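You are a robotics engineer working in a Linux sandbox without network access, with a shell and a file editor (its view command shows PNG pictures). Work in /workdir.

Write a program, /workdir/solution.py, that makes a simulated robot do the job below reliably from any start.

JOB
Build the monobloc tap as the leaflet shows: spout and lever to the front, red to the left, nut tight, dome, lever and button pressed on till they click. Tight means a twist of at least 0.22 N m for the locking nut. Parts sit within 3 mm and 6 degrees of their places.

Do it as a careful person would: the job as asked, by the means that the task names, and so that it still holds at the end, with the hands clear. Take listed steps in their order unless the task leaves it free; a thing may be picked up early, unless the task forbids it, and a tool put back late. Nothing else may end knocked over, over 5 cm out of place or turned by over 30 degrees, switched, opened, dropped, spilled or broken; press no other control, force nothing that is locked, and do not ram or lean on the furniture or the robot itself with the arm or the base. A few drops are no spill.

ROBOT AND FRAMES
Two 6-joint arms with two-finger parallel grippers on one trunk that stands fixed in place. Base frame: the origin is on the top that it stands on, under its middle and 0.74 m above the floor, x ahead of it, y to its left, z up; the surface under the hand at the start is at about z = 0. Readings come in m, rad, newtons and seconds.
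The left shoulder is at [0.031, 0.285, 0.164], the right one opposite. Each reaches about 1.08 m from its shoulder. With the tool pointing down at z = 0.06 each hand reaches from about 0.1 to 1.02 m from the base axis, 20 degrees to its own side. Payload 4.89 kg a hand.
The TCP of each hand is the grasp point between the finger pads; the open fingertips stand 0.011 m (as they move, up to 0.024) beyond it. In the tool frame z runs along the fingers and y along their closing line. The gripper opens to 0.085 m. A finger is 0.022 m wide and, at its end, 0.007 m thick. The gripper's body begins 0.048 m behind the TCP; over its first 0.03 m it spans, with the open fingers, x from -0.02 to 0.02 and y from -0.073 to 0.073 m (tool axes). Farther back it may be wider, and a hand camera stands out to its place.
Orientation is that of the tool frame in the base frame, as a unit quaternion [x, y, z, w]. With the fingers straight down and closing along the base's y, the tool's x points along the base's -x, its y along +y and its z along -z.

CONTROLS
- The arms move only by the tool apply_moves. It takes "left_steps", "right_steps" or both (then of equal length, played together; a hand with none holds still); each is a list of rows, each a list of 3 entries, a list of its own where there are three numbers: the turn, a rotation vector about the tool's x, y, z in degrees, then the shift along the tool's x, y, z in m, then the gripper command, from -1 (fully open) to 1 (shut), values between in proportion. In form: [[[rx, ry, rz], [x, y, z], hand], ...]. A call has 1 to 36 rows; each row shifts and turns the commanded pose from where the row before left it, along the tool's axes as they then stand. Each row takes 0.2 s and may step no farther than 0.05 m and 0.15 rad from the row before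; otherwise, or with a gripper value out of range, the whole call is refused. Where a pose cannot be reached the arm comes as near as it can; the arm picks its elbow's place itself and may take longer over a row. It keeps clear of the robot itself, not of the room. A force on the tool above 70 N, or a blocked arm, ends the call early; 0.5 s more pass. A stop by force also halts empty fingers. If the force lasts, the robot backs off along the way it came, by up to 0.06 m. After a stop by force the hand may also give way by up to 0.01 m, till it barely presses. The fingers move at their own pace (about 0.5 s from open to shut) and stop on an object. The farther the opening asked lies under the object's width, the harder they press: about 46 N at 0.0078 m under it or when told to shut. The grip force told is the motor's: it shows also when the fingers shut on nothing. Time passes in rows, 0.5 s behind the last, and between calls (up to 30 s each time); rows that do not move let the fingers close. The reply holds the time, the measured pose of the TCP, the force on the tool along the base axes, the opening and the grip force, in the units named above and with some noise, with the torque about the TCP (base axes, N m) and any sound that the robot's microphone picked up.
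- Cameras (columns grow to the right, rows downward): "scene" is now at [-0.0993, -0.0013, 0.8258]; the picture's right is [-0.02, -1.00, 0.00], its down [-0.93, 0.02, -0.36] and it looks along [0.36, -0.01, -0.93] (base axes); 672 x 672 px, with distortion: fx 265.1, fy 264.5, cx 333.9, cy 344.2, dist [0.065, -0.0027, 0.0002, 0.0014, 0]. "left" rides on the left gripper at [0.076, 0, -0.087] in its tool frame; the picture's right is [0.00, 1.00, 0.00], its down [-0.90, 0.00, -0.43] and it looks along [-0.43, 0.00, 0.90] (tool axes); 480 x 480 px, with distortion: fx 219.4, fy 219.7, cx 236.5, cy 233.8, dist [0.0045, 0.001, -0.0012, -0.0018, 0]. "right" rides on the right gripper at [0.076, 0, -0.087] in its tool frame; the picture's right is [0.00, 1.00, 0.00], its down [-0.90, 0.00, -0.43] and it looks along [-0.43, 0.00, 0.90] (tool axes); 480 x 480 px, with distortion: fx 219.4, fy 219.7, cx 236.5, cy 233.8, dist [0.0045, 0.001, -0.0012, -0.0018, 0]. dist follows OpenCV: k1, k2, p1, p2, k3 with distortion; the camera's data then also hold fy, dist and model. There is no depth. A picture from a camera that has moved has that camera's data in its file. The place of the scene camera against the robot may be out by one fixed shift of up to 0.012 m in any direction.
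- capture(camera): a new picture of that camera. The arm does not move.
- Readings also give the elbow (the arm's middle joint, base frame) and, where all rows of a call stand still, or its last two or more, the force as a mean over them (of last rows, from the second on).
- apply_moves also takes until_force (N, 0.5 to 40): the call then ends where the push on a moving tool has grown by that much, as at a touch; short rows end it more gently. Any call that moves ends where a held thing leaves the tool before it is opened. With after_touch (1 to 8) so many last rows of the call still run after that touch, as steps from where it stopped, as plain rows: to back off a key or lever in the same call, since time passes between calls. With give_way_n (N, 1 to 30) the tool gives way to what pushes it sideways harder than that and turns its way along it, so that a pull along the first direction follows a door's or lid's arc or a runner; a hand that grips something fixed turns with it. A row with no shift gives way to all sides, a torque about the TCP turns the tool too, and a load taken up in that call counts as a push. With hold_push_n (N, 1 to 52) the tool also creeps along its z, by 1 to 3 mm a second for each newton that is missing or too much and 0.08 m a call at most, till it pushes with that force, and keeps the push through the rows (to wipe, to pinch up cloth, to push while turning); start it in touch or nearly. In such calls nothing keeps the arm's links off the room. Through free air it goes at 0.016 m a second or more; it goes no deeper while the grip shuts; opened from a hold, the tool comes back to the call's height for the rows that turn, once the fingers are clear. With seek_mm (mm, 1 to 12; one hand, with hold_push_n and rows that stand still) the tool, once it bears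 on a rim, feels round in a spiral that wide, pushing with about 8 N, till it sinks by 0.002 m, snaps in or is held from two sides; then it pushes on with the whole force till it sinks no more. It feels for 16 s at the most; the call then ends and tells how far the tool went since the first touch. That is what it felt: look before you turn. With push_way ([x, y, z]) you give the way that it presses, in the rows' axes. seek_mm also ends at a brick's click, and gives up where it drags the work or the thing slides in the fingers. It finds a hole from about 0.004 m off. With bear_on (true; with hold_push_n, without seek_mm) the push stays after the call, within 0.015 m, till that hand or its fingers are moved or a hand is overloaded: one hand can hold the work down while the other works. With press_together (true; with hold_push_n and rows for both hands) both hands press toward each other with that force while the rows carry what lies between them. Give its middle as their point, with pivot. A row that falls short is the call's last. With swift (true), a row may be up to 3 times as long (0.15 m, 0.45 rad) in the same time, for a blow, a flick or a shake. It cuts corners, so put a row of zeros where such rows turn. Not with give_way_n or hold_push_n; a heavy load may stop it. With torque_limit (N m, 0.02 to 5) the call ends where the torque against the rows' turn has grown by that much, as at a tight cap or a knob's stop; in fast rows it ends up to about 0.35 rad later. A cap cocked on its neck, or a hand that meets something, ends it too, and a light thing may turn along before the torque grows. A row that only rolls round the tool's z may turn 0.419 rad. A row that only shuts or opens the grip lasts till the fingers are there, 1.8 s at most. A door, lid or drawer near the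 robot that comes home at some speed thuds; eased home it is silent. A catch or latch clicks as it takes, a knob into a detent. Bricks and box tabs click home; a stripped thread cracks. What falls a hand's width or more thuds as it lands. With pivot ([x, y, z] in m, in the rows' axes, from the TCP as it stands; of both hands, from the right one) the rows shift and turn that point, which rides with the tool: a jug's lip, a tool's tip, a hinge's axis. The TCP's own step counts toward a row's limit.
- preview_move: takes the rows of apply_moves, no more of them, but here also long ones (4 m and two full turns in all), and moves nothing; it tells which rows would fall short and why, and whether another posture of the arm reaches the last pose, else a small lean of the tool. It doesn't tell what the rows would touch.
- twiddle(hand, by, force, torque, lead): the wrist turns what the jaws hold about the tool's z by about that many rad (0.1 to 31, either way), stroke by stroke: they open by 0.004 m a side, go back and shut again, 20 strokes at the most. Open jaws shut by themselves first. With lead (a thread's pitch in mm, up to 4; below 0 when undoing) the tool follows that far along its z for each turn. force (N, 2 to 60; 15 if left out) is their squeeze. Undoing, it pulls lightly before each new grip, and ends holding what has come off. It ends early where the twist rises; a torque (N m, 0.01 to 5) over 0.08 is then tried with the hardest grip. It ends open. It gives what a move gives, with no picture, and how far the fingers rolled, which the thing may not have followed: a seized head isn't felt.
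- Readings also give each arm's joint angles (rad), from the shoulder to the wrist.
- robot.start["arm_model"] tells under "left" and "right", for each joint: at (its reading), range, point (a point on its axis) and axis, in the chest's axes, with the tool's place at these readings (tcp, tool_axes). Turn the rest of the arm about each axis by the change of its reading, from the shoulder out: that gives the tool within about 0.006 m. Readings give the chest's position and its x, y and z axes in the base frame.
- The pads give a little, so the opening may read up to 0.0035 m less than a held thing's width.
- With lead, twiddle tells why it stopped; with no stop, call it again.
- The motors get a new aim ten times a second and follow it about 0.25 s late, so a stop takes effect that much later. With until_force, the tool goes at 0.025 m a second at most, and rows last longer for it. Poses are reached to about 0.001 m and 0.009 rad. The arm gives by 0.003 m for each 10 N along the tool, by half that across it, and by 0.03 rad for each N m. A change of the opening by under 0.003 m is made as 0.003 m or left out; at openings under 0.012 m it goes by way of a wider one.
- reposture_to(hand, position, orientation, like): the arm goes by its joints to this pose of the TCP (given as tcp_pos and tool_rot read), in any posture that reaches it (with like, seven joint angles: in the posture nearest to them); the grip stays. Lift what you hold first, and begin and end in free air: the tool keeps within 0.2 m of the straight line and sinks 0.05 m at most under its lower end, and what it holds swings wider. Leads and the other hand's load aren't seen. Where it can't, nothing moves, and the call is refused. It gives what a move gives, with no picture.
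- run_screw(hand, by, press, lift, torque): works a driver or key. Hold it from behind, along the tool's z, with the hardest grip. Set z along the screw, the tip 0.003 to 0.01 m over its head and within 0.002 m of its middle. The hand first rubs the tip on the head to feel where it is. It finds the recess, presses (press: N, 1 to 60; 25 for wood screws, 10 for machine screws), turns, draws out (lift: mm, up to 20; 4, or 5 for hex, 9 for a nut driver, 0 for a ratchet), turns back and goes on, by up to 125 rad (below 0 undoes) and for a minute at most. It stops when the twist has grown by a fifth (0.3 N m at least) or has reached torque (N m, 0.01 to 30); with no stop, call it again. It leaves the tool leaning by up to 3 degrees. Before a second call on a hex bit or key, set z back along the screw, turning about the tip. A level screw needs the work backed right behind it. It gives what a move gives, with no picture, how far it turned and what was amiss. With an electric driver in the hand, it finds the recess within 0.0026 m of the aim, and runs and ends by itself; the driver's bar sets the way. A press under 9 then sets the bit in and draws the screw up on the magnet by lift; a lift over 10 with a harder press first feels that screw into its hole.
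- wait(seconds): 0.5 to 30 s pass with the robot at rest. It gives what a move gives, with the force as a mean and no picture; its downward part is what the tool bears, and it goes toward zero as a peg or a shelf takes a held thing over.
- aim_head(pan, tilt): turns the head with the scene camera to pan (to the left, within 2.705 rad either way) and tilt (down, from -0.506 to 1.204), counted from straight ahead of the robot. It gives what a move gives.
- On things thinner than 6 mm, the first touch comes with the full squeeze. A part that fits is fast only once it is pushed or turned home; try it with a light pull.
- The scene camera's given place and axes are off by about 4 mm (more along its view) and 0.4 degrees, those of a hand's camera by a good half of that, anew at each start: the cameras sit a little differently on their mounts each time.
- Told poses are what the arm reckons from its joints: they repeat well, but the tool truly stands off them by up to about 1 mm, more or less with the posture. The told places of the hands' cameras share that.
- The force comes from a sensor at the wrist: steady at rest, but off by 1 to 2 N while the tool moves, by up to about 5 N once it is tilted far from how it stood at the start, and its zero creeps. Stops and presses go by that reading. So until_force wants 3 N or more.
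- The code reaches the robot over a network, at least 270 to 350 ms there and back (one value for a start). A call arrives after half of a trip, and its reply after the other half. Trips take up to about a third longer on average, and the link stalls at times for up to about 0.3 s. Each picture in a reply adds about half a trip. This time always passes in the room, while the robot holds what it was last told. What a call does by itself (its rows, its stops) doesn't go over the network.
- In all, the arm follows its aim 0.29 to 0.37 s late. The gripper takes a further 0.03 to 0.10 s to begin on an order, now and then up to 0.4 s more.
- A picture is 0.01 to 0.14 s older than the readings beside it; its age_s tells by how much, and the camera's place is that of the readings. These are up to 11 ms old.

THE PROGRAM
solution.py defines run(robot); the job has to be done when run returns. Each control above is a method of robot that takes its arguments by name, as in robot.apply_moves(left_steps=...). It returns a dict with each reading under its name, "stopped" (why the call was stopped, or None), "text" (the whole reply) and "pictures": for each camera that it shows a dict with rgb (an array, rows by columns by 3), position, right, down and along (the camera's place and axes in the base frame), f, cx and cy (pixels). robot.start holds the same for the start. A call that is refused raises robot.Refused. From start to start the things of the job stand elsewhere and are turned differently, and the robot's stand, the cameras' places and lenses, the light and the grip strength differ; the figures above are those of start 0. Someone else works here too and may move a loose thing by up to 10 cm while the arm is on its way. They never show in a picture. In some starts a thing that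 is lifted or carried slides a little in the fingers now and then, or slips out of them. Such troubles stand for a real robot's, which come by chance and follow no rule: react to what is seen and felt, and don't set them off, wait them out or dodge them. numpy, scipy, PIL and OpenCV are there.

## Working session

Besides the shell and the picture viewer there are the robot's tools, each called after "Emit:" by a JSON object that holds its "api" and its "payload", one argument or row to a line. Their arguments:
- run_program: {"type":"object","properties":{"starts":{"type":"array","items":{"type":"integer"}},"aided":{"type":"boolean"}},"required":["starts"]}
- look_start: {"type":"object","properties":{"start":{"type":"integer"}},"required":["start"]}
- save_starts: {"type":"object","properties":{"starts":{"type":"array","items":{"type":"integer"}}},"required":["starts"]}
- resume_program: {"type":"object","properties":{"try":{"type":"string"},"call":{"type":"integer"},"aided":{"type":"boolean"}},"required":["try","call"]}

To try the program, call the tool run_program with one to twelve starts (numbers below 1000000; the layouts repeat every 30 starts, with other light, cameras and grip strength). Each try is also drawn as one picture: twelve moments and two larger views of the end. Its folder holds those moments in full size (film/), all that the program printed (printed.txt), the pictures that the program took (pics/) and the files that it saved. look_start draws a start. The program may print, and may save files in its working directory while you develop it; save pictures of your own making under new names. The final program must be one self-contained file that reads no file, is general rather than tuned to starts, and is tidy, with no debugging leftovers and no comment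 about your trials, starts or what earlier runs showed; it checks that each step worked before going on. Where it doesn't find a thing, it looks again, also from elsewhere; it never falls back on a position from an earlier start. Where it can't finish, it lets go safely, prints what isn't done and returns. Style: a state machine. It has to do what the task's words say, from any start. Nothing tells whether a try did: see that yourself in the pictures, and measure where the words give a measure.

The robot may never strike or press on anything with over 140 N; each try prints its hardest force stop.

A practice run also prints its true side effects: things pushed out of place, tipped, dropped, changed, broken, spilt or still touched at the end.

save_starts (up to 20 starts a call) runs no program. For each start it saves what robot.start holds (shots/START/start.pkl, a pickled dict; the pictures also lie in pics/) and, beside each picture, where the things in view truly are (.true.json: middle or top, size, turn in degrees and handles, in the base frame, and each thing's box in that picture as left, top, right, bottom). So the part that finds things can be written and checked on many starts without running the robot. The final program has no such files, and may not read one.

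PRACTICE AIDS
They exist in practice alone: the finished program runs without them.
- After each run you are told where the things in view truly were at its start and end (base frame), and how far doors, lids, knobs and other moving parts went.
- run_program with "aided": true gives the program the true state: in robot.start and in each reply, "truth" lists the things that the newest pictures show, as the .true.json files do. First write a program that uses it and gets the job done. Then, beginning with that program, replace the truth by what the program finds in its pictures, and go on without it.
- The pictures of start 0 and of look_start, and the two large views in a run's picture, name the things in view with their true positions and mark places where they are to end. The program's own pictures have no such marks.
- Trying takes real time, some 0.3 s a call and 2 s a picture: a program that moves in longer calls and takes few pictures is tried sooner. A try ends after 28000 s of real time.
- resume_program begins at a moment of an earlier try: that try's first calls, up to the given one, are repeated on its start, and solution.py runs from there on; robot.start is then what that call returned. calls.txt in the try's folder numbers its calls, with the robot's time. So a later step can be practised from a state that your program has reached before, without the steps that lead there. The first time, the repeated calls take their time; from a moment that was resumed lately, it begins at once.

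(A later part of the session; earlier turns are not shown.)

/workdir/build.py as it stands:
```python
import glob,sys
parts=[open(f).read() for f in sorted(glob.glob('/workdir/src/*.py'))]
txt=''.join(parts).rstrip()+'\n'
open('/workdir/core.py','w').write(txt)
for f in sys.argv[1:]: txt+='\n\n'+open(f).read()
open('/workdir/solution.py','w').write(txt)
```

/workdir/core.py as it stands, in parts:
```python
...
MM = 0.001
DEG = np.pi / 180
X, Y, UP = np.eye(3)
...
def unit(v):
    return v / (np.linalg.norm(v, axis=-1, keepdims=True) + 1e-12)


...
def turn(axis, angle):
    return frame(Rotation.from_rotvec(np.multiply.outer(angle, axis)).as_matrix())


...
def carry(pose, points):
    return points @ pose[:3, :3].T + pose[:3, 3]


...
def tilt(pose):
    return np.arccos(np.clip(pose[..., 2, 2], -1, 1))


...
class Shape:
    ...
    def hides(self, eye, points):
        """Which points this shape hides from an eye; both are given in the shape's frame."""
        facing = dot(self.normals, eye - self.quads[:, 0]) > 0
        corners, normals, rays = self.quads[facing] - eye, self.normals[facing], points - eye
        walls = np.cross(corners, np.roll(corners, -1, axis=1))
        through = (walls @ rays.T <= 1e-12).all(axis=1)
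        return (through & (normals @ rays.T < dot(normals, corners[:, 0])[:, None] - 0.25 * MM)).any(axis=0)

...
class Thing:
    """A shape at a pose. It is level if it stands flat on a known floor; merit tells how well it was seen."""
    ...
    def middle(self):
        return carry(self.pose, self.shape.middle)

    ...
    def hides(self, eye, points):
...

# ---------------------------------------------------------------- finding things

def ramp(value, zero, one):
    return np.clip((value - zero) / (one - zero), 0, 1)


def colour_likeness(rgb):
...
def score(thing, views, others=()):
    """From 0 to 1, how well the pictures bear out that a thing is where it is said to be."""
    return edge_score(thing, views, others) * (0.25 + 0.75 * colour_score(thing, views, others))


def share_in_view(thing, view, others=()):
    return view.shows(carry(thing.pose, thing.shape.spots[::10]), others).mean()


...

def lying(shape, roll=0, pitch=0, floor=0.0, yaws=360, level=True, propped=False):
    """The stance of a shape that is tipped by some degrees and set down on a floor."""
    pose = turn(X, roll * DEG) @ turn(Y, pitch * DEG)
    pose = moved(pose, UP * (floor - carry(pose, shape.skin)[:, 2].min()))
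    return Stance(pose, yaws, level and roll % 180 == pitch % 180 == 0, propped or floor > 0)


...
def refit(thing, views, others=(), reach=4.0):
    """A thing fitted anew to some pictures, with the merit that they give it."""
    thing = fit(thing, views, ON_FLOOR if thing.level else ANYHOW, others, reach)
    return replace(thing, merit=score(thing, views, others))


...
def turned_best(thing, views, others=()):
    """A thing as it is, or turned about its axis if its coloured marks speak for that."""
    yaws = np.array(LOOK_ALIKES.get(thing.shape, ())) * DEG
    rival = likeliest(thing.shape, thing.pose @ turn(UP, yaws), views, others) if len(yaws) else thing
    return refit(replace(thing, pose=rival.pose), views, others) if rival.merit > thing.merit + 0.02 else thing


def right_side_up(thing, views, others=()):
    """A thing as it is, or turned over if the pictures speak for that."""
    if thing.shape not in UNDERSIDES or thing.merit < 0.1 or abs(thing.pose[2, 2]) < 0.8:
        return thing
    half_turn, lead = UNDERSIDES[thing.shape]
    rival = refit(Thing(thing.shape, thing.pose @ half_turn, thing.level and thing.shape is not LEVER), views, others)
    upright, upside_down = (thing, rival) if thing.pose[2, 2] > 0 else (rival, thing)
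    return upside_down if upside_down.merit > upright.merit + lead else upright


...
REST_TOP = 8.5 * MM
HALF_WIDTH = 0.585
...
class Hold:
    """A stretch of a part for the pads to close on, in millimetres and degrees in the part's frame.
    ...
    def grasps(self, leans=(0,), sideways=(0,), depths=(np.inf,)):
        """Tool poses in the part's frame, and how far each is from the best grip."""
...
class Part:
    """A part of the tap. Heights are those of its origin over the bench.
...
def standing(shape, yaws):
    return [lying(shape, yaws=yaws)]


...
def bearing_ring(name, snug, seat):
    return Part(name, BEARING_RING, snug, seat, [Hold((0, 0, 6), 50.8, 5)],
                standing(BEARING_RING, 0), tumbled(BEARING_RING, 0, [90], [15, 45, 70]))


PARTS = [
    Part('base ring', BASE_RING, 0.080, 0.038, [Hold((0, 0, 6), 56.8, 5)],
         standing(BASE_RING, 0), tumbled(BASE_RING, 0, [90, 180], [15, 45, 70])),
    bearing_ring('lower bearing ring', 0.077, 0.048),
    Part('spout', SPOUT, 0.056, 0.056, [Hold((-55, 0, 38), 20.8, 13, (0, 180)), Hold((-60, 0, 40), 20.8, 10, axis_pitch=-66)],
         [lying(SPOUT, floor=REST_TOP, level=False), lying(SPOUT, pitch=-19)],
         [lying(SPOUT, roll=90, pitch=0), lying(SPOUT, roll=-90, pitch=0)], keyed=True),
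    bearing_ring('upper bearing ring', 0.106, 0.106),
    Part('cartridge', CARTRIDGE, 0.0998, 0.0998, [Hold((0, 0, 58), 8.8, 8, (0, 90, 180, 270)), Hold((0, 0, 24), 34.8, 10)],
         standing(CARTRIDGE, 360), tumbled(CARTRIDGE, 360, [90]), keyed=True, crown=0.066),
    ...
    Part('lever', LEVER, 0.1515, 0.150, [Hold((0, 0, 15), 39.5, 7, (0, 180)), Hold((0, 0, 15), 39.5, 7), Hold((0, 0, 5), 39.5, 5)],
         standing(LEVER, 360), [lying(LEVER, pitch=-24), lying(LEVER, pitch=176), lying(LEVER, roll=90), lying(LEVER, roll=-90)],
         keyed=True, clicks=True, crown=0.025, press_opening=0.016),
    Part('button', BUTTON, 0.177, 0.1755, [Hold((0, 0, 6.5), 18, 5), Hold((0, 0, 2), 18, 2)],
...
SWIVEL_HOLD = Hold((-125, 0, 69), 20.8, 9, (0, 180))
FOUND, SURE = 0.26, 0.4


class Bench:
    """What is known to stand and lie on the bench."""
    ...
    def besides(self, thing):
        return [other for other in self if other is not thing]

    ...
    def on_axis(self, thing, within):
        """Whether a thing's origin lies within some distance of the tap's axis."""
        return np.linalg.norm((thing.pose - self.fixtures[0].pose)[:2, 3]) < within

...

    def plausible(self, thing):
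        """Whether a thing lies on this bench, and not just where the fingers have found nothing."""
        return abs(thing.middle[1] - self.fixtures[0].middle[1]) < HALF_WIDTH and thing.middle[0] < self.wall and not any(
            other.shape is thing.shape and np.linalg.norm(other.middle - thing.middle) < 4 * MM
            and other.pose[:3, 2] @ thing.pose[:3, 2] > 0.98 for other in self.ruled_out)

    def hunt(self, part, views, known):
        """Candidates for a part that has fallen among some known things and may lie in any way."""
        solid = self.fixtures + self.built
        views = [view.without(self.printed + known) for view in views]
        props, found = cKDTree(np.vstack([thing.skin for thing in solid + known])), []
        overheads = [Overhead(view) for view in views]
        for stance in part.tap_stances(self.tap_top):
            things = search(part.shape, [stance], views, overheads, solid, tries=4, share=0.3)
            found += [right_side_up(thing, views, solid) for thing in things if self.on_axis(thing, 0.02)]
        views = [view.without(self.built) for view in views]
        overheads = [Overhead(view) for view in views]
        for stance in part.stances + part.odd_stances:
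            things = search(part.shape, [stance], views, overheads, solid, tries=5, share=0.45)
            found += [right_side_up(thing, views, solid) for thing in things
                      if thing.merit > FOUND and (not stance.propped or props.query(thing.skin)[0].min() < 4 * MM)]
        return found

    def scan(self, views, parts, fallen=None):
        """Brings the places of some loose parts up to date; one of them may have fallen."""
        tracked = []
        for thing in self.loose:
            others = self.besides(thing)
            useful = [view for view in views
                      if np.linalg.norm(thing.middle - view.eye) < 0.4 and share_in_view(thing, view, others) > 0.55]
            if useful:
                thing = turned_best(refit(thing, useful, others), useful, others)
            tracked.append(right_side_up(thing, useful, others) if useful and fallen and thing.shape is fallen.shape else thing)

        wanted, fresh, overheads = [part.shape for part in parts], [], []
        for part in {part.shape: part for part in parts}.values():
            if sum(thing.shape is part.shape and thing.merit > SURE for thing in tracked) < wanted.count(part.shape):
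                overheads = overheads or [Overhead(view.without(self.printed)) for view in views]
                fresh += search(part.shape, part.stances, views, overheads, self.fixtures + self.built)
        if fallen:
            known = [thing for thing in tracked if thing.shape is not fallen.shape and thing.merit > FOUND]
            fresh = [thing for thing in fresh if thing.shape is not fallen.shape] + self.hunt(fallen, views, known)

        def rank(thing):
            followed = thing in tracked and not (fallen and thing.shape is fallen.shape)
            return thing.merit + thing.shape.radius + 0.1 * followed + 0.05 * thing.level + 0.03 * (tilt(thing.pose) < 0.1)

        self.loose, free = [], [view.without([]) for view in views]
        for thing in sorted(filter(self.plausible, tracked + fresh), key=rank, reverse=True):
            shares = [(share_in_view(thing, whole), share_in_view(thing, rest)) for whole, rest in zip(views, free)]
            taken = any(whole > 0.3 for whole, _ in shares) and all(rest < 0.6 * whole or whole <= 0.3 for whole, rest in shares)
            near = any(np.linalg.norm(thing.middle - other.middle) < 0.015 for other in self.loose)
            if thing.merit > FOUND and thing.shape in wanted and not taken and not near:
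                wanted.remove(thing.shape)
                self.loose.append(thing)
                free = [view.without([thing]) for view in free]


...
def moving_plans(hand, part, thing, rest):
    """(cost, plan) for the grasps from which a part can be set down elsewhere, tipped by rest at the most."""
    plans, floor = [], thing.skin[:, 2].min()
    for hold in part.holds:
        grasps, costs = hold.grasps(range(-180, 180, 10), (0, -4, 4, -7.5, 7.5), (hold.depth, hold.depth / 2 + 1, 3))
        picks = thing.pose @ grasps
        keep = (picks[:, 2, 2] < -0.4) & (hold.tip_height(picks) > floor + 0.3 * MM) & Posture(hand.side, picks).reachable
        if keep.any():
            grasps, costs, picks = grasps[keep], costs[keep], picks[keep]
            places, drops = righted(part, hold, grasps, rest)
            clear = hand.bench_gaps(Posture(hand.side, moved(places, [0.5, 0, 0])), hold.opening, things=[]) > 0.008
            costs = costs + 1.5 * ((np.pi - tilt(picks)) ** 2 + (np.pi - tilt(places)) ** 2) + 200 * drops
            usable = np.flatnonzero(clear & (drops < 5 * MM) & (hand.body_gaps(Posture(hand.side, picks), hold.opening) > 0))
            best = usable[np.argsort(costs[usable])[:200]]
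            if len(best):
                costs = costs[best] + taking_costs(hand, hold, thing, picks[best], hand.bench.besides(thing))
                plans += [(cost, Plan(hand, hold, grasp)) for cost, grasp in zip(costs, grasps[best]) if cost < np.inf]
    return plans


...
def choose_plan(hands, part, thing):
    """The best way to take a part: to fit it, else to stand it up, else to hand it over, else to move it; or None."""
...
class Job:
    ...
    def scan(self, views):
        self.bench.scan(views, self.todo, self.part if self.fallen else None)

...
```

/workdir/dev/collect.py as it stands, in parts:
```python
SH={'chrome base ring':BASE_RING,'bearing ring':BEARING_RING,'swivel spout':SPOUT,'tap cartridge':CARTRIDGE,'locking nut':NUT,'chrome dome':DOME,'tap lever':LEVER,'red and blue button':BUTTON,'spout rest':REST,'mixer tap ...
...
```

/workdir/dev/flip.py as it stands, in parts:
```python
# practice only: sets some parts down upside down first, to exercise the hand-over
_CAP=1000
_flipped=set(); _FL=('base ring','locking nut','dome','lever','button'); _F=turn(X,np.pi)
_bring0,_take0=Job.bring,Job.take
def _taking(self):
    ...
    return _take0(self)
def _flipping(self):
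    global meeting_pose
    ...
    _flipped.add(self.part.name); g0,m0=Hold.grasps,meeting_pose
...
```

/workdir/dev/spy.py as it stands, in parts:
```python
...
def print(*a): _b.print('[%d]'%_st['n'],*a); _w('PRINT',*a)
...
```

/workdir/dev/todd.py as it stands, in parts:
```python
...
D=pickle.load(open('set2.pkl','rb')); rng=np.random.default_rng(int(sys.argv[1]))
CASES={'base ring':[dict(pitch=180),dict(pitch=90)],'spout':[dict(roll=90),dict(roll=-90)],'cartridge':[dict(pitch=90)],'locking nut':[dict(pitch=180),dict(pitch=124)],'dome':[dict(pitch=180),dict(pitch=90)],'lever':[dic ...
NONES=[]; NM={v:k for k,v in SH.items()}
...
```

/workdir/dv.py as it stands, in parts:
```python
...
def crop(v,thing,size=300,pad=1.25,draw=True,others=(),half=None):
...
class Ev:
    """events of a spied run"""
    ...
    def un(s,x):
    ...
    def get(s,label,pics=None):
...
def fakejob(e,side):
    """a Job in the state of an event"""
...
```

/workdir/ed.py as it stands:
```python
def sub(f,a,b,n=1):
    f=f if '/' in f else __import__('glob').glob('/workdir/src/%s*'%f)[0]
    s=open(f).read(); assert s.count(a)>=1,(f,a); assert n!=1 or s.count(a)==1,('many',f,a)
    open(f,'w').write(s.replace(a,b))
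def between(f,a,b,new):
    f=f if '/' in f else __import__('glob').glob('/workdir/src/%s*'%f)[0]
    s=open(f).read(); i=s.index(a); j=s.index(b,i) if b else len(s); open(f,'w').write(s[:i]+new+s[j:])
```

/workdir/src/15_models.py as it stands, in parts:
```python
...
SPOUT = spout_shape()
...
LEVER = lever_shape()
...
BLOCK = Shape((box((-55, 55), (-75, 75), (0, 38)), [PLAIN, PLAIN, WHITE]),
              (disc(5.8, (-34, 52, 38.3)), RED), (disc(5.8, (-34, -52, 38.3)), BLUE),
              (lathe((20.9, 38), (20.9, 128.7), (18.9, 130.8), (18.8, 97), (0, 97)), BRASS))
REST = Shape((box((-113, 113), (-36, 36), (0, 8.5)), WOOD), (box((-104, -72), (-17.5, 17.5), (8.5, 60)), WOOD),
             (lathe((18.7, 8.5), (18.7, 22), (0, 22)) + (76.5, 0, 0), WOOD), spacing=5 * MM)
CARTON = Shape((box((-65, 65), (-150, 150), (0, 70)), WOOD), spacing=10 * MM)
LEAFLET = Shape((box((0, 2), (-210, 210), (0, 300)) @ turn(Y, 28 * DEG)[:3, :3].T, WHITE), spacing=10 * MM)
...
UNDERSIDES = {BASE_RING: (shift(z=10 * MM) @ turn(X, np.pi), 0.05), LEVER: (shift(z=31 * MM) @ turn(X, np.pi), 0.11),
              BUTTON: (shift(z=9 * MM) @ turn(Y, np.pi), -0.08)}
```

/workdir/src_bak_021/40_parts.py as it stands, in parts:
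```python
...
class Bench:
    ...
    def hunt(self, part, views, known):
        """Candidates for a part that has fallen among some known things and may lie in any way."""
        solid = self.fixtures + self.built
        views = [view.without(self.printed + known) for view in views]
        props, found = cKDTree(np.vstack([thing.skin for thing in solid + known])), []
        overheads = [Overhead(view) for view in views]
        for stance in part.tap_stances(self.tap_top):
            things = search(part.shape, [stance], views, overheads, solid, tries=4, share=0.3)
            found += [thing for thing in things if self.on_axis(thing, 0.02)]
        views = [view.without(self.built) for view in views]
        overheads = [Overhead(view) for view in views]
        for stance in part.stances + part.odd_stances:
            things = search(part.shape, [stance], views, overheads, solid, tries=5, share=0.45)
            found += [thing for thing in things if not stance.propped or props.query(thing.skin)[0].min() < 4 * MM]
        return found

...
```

```bash
cd /workdir && ./py - <<'E'
from ed import *
sub('35','''    if thing.shape not in UNDERSIDES or thing.merit < 0.1 or abs(thing.pose[2, 2]) < 0.8:
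        return thing
    half_turn, lead = UNDERSIDES[thing.shape]
    rival = refit(Thing(thing.shape, thing.pose @ half_turn, thing.level and thing.shape is not LEVER), views, others)
    upright, upside_down = (thing, rival) if thing.pose[2, 2] > 0 else (rival, thing)
    return upside_down if upside_down.merit > upright.merit + lead else upright
''','''    if thing.shape not in UNDERSIDES or thing.merit < FOUND or abs(thing.pose[2, 2]) < 0.8 or not views:
        return thing
    half_turn, lead = UNDERSIDES[thing.shape]
    rival = refit(Thing(thing.shape, thing.pose @ half_turn, thing.level and thing.shape is not LEVER), views, others)
    return rival if rival.merit > score(thing, views, others) + lead * np.sign(thing.pose[2, 2]) else thing
''')
sub('40',"FOUND, SURE = 0.26, 0.4\n","")
sub('35',"# ---------------------------------------------------------------- finding things\n\n","# ---------------------------------------------------------------- finding things\n\nFOUND, SURE = 0.26, 0.4\n\n\n")
sub('40',"[right_side_up(thing, views, solid) for thing in things if self.on_axis(thing, 0.02)]","[thing for thing in things if self.on_axis(thing, 0.02)]")
sub('40',"""[right_side_up(thing, views, solid) for thing in things
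                      if thing.merit > FOUND and (not stance.propped or props.query(thing.skin)[0].min() < 4 * MM)]""","[thing for thing in things if not stance.propped or props.query(thing.skin)[0].min() < 4 * MM]")
between('40',"        tracked = []\n","        wanted, fresh",'''        def showing(thing, others):
            return [view for view in views
                    if np.linalg.norm(thing.middle - view.eye) < 0.4 and share_in_view(thing, view, others) > 0.55]

        tracked, solid = [], self.fixtures + self.built
        for thing in self.loose:
            others = self.besides(thing)
            useful = showing(thing, others)
            tracked.append(turned_best(refit(thing, useful, others), useful, others) if useful else thing)

''')
sub('40',"overheads, self.fixtures + self.built)\n        if fallen:","overheads, solid)\n        if fallen:")
sub('40',"            fresh = [thing for thing in fresh if thing.shape is not fallen.shape] + self.hunt(fallen, views, known)\n",
"""            tracked, fresh = ([right_side_up(thing, showing(thing, solid), solid) if thing.shape is fallen.shape else thing
                               for thing in things] for things in (tracked, fresh + self.hunt(fallen, views, known)))
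""")
between('40',"    def plausible","    def hunt",'''    def plausible(self, thing):
        """Whether a thing lies on this bench, inside no fixture, and not just where the fingers have found nothing."""
        points = carry(thing.pose, thing.shape.spots[::5])
        points = points + 2 * MM * (UP + unit(thing.middle - points))
        return (abs(thing.middle[1] - self.fixtures[0].middle[1]) < HALF_WIDTH and thing.middle[0] < self.wall
                and all(other.hides(thing.middle + 3 * UP, points).mean() < 0.2 for other in self.fixtures)
                and not any(other.shape is thing.shape and np.linalg.norm(other.middle - thing.middle) < 4 * MM
                            and other.pose[:3, 2] @ thing.pose[:3, 2] > 0.98 for other in self.ruled_out))

''')
sub('40',"        for thing in sorted(filter(self.plausible, tracked + fresh), key=rank, reverse=True):","        for thing in sorted((thing for thing in tracked + fresh if thing.merit > FOUND), key=rank, reverse=True):")
sub('40',"            if thing.merit > FOUND and thing.shape in wanted and not taken and not near:","            if thing.shape in wanted and not taken and not near and self.plausible(thing):")
E
python3 build.py dev/spy.py dev/flip.py; cat > dev/tspout.py <<'E'
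from dv import *
ims=[]
for run,pics in (('021_start37',[44]),('021_start41',[47]),('021_start38',range(40,60))):
    E_=Ev(run)
    for e in E_.get('scan',pics):
        th=next((t for t in e['a'][1] if t.shape is SPOUT and tilt(t.pose)>1),None)
        if th is None or len(e['a'][0])<2: continue
        j=fakejob(e,'r'); th=next(t for t in j.bench.loose if t.shape is SPOUT); t0=time.time()
        p=choose_plan(j.hands,j.part,th); print(run,e['pic'],th.merit,j.bench.plausible(th),p and (p.hand.name,180-tilt(th.pose@p.grasp)/DEG),time.time()-t0)
        ims+=[crop(v,th,360,pad=1.1) for v in e['a'][0]]
        break
cv2.imwrite('/tmp/m.png',np.vstack([np.hstack(ims[0::2]),np.hstack(ims[1::2])]))
# plausibility of every accepted thing so far
bad=0;n=0
for run in ['020_start0','020_start1','020_start3','021_start39','021_start41','022_start7','022_start12']:
    E_=Ev(run); seen=set()
    for l,part,pic,a,bench,pose,mount,truth in E_.ev:
        if l!='scan' or not part: continue
        B=Bench(); things=E_.un(bench); B.fixtures=[o for o in things if o.shape in(BLOCK,LEAFLET,CARTON,REST)]
        for t in E_.un(a[1]):
            k=(t.shape,*np.round(t.middle/.005))
            if k in seen: continue
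            seen.add(k); n+=1
            if not B.plausible(t):
                tr=[x for x in truth if SH.get(x['name']) is t.shape and np.linalg.norm(x['centre']-t.middle)<.012]
                print(run,pic,[k for k,v in SH.items() if v is t.shape][0],np.round(t.middle/MM),'t%.0f m%.2f'%(tilt(t.pose)/DEG,t.merit),'TRUE!' if tr else '')
print(n)
E
./py dev/tspout.py
```

```text
021_start37 44 0.3229987294986577 True ('right', np.float64(20.043881779903188)) 5.865163564682007
021_start41 47 0.5011217822007791 True None 3.98468279838562
021_start41 31 bearing ring [279. -68.  25.] t90 m0.75 
022_start7 135 tap lever [597. 224.  18.] t0 m0.29 
022_start7 136 tap lever [672. 222.  18.] t0 m0.28 
264
```

View /tmp/m.png

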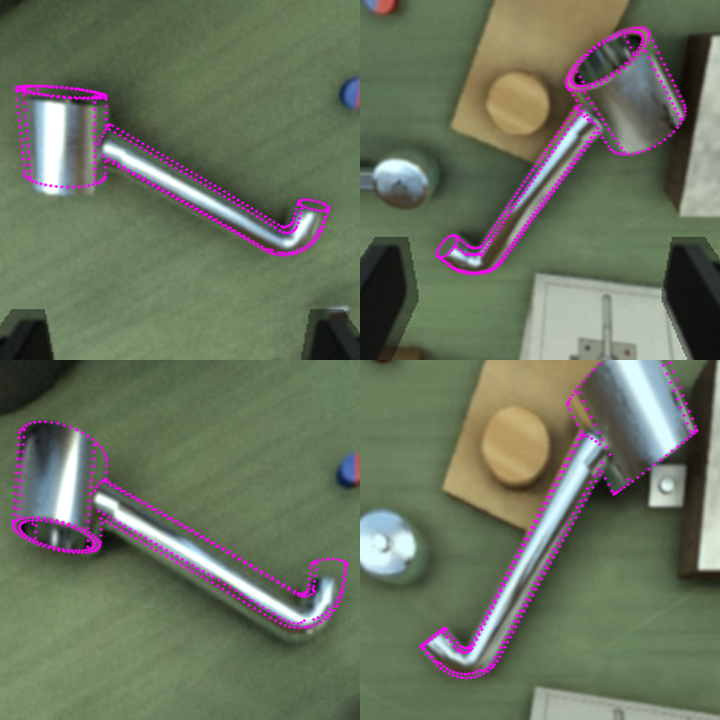

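```bash
cd /workdir && ./py - <<'E'
from ed import *
sub('35','''def lying(shape, roll=0, pitch=0, floor=0.0, yaws=360, level=True, propped=False):
    """The stance of a shape that is tipped by some degrees and set down on a floor."""
    pose = turn(X, roll * DEG) @ turn(Y, pitch * DEG)''','''def lying(shape, roll=0, pitch=0, spin=0, floor=0.0, yaws=360, level=True, propped=False):
    """The stance of a shape that is spun and tipped by some degrees and set down on a floor."""
    pose = turn(X, roll * DEG) @ turn(Y, pitch * DEG) @ turn(UP, spin * DEG)''')
between('40',"    Part('spout'","    bearing_ring('upper",'''    Part('spout', SPOUT, 0.056, 0.056,
         [Hold((-55, 0, 38), 20.8, 13, (0, 180)), *(Hold((-x, 0, 14 + 0.437 * x), 20.8, 10, axis_pitch=-66) for x in (60, 85, 110))],
         [lying(SPOUT, floor=REST_TOP, level=False), lying(SPOUT, pitch=-19)],
         [lying(SPOUT, roll=side * 90, spin=side * 6) for side in (1, -1)], keyed=True),
''')
sub('40',"[lying(LEVER, pitch=-24), lying(LEVER, pitch=176), lying(LEVER, roll=90), lying(LEVER, roll=-90)],",
"\n         [lying(LEVER, pitch=-24), lying(LEVER, pitch=176), *(lying(LEVER, roll=side * 90, spin=side * 8) for side in (1, -1))],")
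sub('40',"standing(LEVER, 360), \n","standing(LEVER, 360),\n")
sub('40',"[Hold((0, 0, 6), 56.8, 5)]","[Hold((0, 0, 6), 56.8, 5), Hold((0, 0, 4), 56.8, 5)]")
sub('55',"    for hold in part.holds:\n        grasps, costs = hold.grasps(range","    for rank, hold in enumerate(part.holds):\n        grasps, costs = hold.grasps(range")
sub('55',"costs = costs + 1.5 * ((np.pi - tilt(picks))","costs = costs + 0.3 * rank + 1.5 * ((np.pi - tilt(picks))")
sub('dev/todd.py',"[dict(roll=90),dict(roll=-90)]","[dict(roll=90,spin=6),dict(roll=-90,spin=-6)]")
sub('dev/todd.py',"dict(roll=90),dict(roll=-90),","dict(roll=90,spin=8),dict(roll=-90,spin=-8),")
E
python3 build.py dev/spy.py; cat > dev/tspout2.py <<'E'
from dv import *
for run,pics in (('021_start37',[44]),('021_start41',[47]),('021_start38',range(40,60))):
    E_=Ev(run)
    for e in E_.get('scan',pics):
        th=next((t for t in e['a'][1] if t.shape is SPOUT and tilt(t.pose)>1),None)
        if th is None or len(e['a'][0])<2: continue
        j=fakejob(e,'r'); j.bench.loose=[t for t in j.bench.loose if t.shape is not SPOUT]; j.fallen=True; j.scan(e['a'][0]); th=j.target; t0=time.time()
        p=choose_plan(j.hands,j.part,th); print(run,e['pic'],th.merit,tilt(th.pose)/DEG,p and (p.hand.name,p.hold.middle,180-tilt(th.pose@p.grasp)/DEG),time.time()-t0)
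        break
E
./py dev/tspout2.py
```

```text
021_start37 44 0.4078007345897192 90.53258933519015 ('right', (-60, 0, 40.22), np.float64(45.709315584361235)) 2.0753939151763916
021_start41 47 0.49927656694216244 100.38882035934604 ('right', (-85, 0, 51.145), np.float64(38.7260760375772)) 3.219759225845337
```

Emit:
{"api": "run_program", "payload": {
  "starts": [100,101,102,103,104,105,106,107]
}}

```text
start 100: the program ran to its end; ended at 844 s after 341 calls; force stops 0; side effects: none; picture: runs/023_start100/film.png
truly, at the start (base frame, m): chrome base ring middle [0.282, 0.087, 0.005], turned -151.0 degrees; bearing ring middle [0.243, 0.525, 0.004], turned 129.0 degrees; bearing ring middle [0.476, 0.249, 0.004], turned -128.0 degrees; swivel spout middle [0.334, -0.091, 0.056], turned -91.0 degrees; tap cartridge middle [0.186, 0.04, 0.033], turned 7.0 degrees; locking nut middle [0.379, 0.278, 0.013], turned -127.0 degrees; chrome dome middle [0.514, 0.335, 0.018], turned -93.0 degrees; tap lever middle [0.405, -0.18, 0.018], turned -97.0 degrees; red and blue button middle [0.443, -0.259, 0.005], turned -173.0 degrees; leaflet middle [0.658, 0.031, 0.133], turned -88.0 degrees; spout rest middle [0.333, -0.091, 0.031], turned -91.0 degrees; mixer tap carton middle [0.655, -0.365, 0.035], turned -93.0 degrees
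truly, at the end (base frame, m): chrome base ring middle [0.38, 0.065, 0.043], turned -172.0 degrees; bearing ring middle [0.38, 0.065, 0.11], turned 38.0 degrees; bearing ring middle [0.38, 0.065, 0.052], turned -29.0 degrees; swivel spout middle [0.303, 0.065, 0.102], turned -90.0 degrees; chrome dome middle [0.38, 0.065, 0.132], turned -106.0 degrees; tap lever middle [0.344, 0.065, 0.168], turned -90.0 degrees; red and blue button middle [0.38, 0.065, 0.181], turned -94.0 degrees; hood switch module middle [0.32, -0.829, 0.02], turned -88.0 degrees
[48] lower bearing ring: it slipped out of the fingers
[106] spout: it slipped out of the fingers
[341] The tap is built.

start 101: the program ran to its end; ended at 857 s after 334 calls; force stops 0; side effects: none; picture: runs/023_start101/film.png
truly, at the start (base frame, m): chrome base ring middle [0.271, 0.116, 0.005], turned -101.0 degrees; bearing ring middle [0.187, 0.19, 0.004], turned -20.0 degrees; bearing ring middle [0.225, 0.305, 0.004], turned 14.0 degrees; swivel spout middle [0.248, -0.232, 0.056], turned -113.0 degrees; tap cartridge middle [0.221, -0.047, 0.033], turned -31.0 degrees; locking nut middle [0.308, 0.198, 0.013], turned -92.0 degrees; chrome dome middle [0.383, 0.33, 0.018], turned 44.0 degrees; tap lever middle [0.366, -0.382, 0.018], turned -5.0 degrees; red and blue button middle [0.256, -0.346, 0.005], turned -116.0 degrees; leaflet middle [0.585, -0.063, 0.133], turned -99.0 degrees
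truly, at the end (base frame, m): chrome base ring middle [0.33, -0.085, 0.043], turned -114.0 degrees; bearing ring middle [0.33, -0.085, 0.052], turned -44.0 degrees; bearing ring middle [0.33, -0.085, 0.11], turned -19.0 degrees; swivel spout middle [0.253, -0.085, 0.102], turned -90.0 degrees; tap cartridge middle [0.33, -0.085, 0.133], turned -90.0 degrees; locking nut middle [0.33, -0.085, 0.134], turned -125.0 degrees; chrome dome middle [0.33, -0.085, 0.132], turned -34.0 degrees; tap lever middle [0.293, -0.085, 0.168], turned -90.0 degrees; red and blue button middle [0.33, -0.085, 0.181], turned -93.0 degrees; mixer tap carton middle [0.605, -0.515, 0.035], turned -93.0 degrees
[334] The tap is built.

start 102: the program ran to its end; ended at 826 s after 366 calls; force stops 0; side effects: none; picture: runs/023_start102/film.png
truly, at the start (base frame, m): bearing ring middle [0.082, -0.099, 0.004], turned -146.0 degrees; bearing ring middle [0.365, 0.129, 0.004], turned 33.0 degrees; swivel spout middle [0.26, -0.2, 0.056], turned -101.0 degrees; tap cartridge middle [0.202, 0.0, 0.033], turned -112.0 degrees; locking nut middle [0.284, 0.105, 0.013], turned -90.0 degrees; chrome dome middle [0.276, 0.368, 0.018], turned -113.0 degrees; tap lever middle [0.377, -0.338, 0.018], turned 7.0 degrees; red and blue button middle [0.26, -0.335, 0.005], turned -108.0 degrees; leaflet middle [0.555, 0.009, 0.133], turned -91.0 degrees; spout rest middle [0.259, -0.2, 0.031], turned -101.0 degrees
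truly, at the end (base frame, m): chrome base ring middle [0.28, -0.035, 0.043], turned -37.0 degrees; bearing ring middle [0.28, -0.035, 0.11], turned -160.0 degrees; bearing ring middle [0.28, -0.035, 0.052], turned -44.0 degrees; swivel spout middle [0.203, -0.035, 0.102], turned -90.0 degrees; chrome dome middle [0.28, -0.035, 0.132], turned -166.0 degrees; tap lever middle [0.243, -0.035, 0.168], turned -90.0 degrees; red and blue button middle [0.28, -0.035, 0.181], turned -90.0 degrees; mixer tap carton middle [0.555, -0.465, 0.035], turned -93.0 degrees
[287] button: it slipped out of the fingers
[366] The tap is built.

start 103: the program ran to its end; ended at 672 s after 262 calls; force stops 0; side effects: none; picture: runs/023_start103/film.png
truly, at the start (base frame, m): chrome base ring middle [0.533, 0.352, 0.005], turned -27.0 degrees; bearing ring middle [0.323, 0.104, 0.004], turned -148.0 degrees; swivel spout middle [0.426, -0.206, 0.056], turned -63.0 degrees; tap cartridge middle [0.497, -0.013, 0.033], turned -27.0 degrees; locking nut middle [0.485, 0.071, 0.013], turned 7.0 degrees; chrome dome middle [0.343, 0.2, 0.018], turned -112.0 degrees; tap lever middle [0.467, -0.401, 0.018], turned -74.0 degrees; red and blue button middle [0.238, -0.323, 0.005], turned -124.0 degrees; leaflet middle [0.664, -0.035, 0.133], turned -90.0 degrees; spout rest middle [0.425, -0.206, 0.031], turned -63.0 degrees; mixer tap carton middle [0.655, -0.465, 0.035], turned -93.0 degrees
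truly, at the end (base frame, m): chrome base ring middle [0.38, -0.035, 0.043], turned -71.0 degrees; bearing ring middle [0.38, -0.035, 0.052], turned -154.0 degrees; bearing ring middle [0.38, -0.035, 0.111], turned 158.0 degrees; swivel spout middle [0.303, -0.034, 0.102], turned -91.0 degrees; tap cartridge middle [0.38, -0.035, 0.133], turned -89.0 degrees; locking nut middle [0.38, -0.035, 0.134], turned -3.0 degrees; chrome dome middle [0.38, -0.035, 0.132], turned -140.0 degrees; tap lever middle [0.343, -0.035, 0.168], turned -89.0 degrees; red and blue button middle [0.38, -0.035, 0.181], turned -90.0 degrees; mixer tap carton middle [0.655, -0.465, 0.035], turned -93.0 degrees
[262] The tap is built.

start 104: the program ran to its end; ended at 646 s after 255 calls; force stops 0; side effects: none; picture: runs/023_start104/film.png
truly, at the start (base frame, m): chrome base ring middle [0.195, 0.005, 0.005], turned -102.0 degrees; bearing ring middle [0.326, 0.165, 0.004], turned 175.0 degrees; bearing ring middle [0.233, 0.242, 0.004], turned -6.0 degrees; swivel spout middle [0.323, -0.186, 0.056], turned -100.0 degrees; tap cartridge middle [0.113, 0.241, 0.033], turned 25.0 degrees; locking nut middle [0.409, 0.123, 0.013], turned -101.0 degrees; chrome dome middle [0.39, 0.295, 0.018], turned 121.0 degrees; tap lever middle [0.299, -0.389, 0.018], turned -90.0 degrees; red and blue button middle [0.304, -0.322, 0.005], turned -92.0 degrees; leaflet middle [0.572, -0.002, 0.133], turned -89.0 degrees; spout rest middle [0.322, -0.186, 0.031], turned -100.0 degrees
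truly, at the end (base frame, m): chrome base ring middle [0.33, -0.035, 0.043], turned -75.0 degrees; bearing ring middle [0.33, -0.035, 0.052], turned 173.0 degrees; bearing ring middle [0.33, -0.035, 0.11], turned -25.0 degrees; swivel spout middle [0.253, -0.034, 0.102], turned -91.0 degrees; tap cartridge middle [0.33, -0.035, 0.133], turned -90.0 degrees; locking nut middle [0.33, -0.035, 0.134], turned -124.0 degrees; chrome dome middle [0.33, -0.035, 0.132], turned 82.0 degrees; tap lever middle [0.293, -0.035, 0.168], turned -90.0 degrees; red and blue button middle [0.33, -0.035, 0.181], turned -90.0 degrees; mixer tap carton middle [0.605, -0.465, 0.035], turned -93.0 degrees
[255] The tap is built.

start 105: the program ran to its end; ended at 680 s after 266 calls; force stops 0; side effects: none; picture: runs/023_start105/film.png
truly, at the start (base frame, m): chrome base ring middle [0.25, 0.318, 0.005], turned 100.0 degrees; bearing ring middle [0.191, -0.069, 0.004], turned -11.0 degrees; bearing ring middle [0.212, 0.151, 0.004], turned 141.0 degrees; swivel spout middle [0.274, -0.247, 0.056], turned -129.0 degrees; tap cartridge middle [0.106, -0.058, 0.033], turned -96.0 degrees; locking nut middle [0.354, 0.181, 0.013], turned 126.0 degrees; chrome dome middle [0.474, 0.282, 0.018], turned 31.0 degrees; tap lever middle [0.331, -0.431, 0.018], turned -74.0 degrees; red and blue button middle [0.252, -0.366, 0.005], turned -54.0 degrees; leaflet middle [0.522, -0.112, 0.133], turned -92.0 degrees; spout rest middle [0.281, -0.234, 0.031], turned -102.0 degrees
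truly, at the end (base frame, m): chrome base ring middle [0.28, -0.085, 0.043], turned 43.0 degrees; bearing ring middle [0.28, -0.085, 0.11], turned -58.0 degrees; bearing ring middle [0.28, -0.085, 0.052], turned 91.0 degrees; swivel spout middle [0.203, -0.085, 0.102], turned -90.0 degrees; tap cartridge middle [0.28, -0.085, 0.133], turned -89.0 degrees; locking nut middle [0.28, -0.085, 0.134], turned 117.0 degrees; chrome dome middle [0.28, -0.085, 0.132], turned -61.0 degrees; tap lever middle [0.244, -0.085, 0.168], turned -90.0 degrees; red and blue button middle [0.28, -0.085, 0.181], turned -93.0 degrees; mixer tap carton middle [0.555, -0.515, 0.035], turned -93.0 degrees
[266] The tap is built.

start 106: the program ran to its end; ended at 799 s after 326 calls; force stops 0; side effects: none; picture: runs/023_start106/film.png
truly, at the start (base frame, m): chrome base ring middle [0.343, 0.158, 0.005], turned -114.0 degrees; bearing ring middle [0.179, -0.006, 0.004], turned 117.0 degrees; bearing ring middle [0.235, 0.295, 0.004], turned -70.0 degrees; swivel spout middle [0.319, -0.248, 0.056], turned -112.0 degrees; tap cartridge middle [0.41, -0.072, 0.033], turned 9.0 degrees; locking nut middle [0.254, 0.091, 0.013], turned 130.0 degrees; chrome dome middle [0.429, 0.317, 0.018], turned -35.0 degrees; tap lever middle [0.431, -0.405, 0.018], turned 10.0 degrees; red and blue button middle [0.296, -0.382, 0.005], turned -88.0 degrees; leaflet middle [0.582, -0.123, 0.133], turned -89.0 degrees; spout rest middle [0.318, -0.248, 0.031], turned -112.0 degrees; mixer tap carton middle [0.605, -0.515, 0.035], turned -93.0 degrees
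truly, at the end (base frame, m): chrome base ring middle [0.33, -0.085, 0.043], turned -136.0 degrees; bearing ring middle [0.33, -0.085, 0.11], turned 126.0 degrees; bearing ring middle [0.33, -0.085, 0.052], turned -91.0 degrees; swivel spout middle [0.253, -0.084, 0.102], turned -90.0 degrees; tap cartridge middle [0.33, -0.085, 0.133], turned -90.0 degrees; locking nut middle [0.33, -0.085, 0.134], turned 116.0 degrees; chrome dome middle [0.33, -0.085, 0.132], turned 163.0 degrees; tap lever middle [0.294, -0.085, 0.168], turned -89.0 degrees; red and blue button middle [0.33, -0.085, 0.181], turned -89.0 degrees; mixer tap carton middle [0.605, -0.515, 0.035], turned -93.0 degrees
[169] dome: it slipped out of the fingers
[326] The tap is built.

start 107: the program ran to its end; ended at 652 s after 250 calls; force stops 0; side effects: none; picture: runs/023_start107/film.png
truly, at the start (base frame, m): chrome base ring middle [0.192, 0.084, 0.005], turned -126.0 degrees; bearing ring middle [0.391, 0.275, 0.004], turned 55.0 degrees; swivel spout middle [0.359, -0.229, 0.056], turned -98.0 degrees; tap cartridge middle [0.508, -0.048, 0.033], turned -155.0 degrees; locking nut middle [0.472, 0.151, 0.013], turned 40.0 degrees; chrome dome middle [0.533, 0.312, 0.018], turned -142.0 degrees; tap lever middle [0.397, -0.393, 0.018], turned -101.0 degrees; red and blue button middle [0.298, -0.335, 0.005], turned -95.0 degrees; leaflet middle [0.651, -0.08, 0.133], turned -90.0 degrees; spout rest middle [0.359, -0.229, 0.031], turned -98.0 degrees
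truly, at the end (base frame, m): chrome base ring middle [0.38, -0.035, 0.043], turned -113.0 degrees; bearing ring middle [0.38, -0.035, 0.052], turned -47.0 degrees; bearing ring middle [0.38, -0.035, 0.111], turned 5.0 degrees; swivel spout middle [0.303, -0.037, 0.102], turned -89.0 degrees; tap cartridge middle [0.38, -0.035, 0.133], turned -90.0 degrees; locking nut middle [0.38, -0.035, 0.134], turned -4.0 degrees; chrome dome middle [0.38, -0.035, 0.132], turned 175.0 degrees; tap lever middle [0.344, -0.034, 0.168], turned -91.0 degrees; red and blue button middle [0.38, -0.035, 0.181], turned -89.0 degrees; mixer tap carton middle [0.655, -0.465, 0.035], turned -93.0 degrees
[250] The tap is built.
```

```bash
cd /workdir && wc -l src/*.py && cat build.py && ls dev
```

```text
   93 src/00_head.py
  129 src/10_shapes.py
   47 src/15_models.py
  110 src/20_arm.py
  218 src/30_view.py
  208 src/35_search.py
  231 src/40_parts.py
  191 src/50_hand.py
  195 src/55_plan.py
  497 src/60_job.py
 1919 total
import glob,sys
parts=[open(f).read() for f in sorted(glob.glob('/workdir/src/*.py'))]
txt=''.join(parts).rstrip()+'\n'
open('/workdir/core.py','w').write(txt)
for f in sys.argv[1:]: txt+='\n\n'+open(f).read()
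open('/workdir/solution.py','w').write(txt)
btnflip.py
bundle.py
collect.py
colstat.py
drop.py
fitunder.py
flip.py
flippics.py
mkset.py
ringflip.py
ringpics.py
ringprof.py
spy.py
stats.py
tfalse.py
thand.py
tmeet.py
todd.py
tplan.py
tsearch.py
tspout.py
tspout2.py
ttake.py
```

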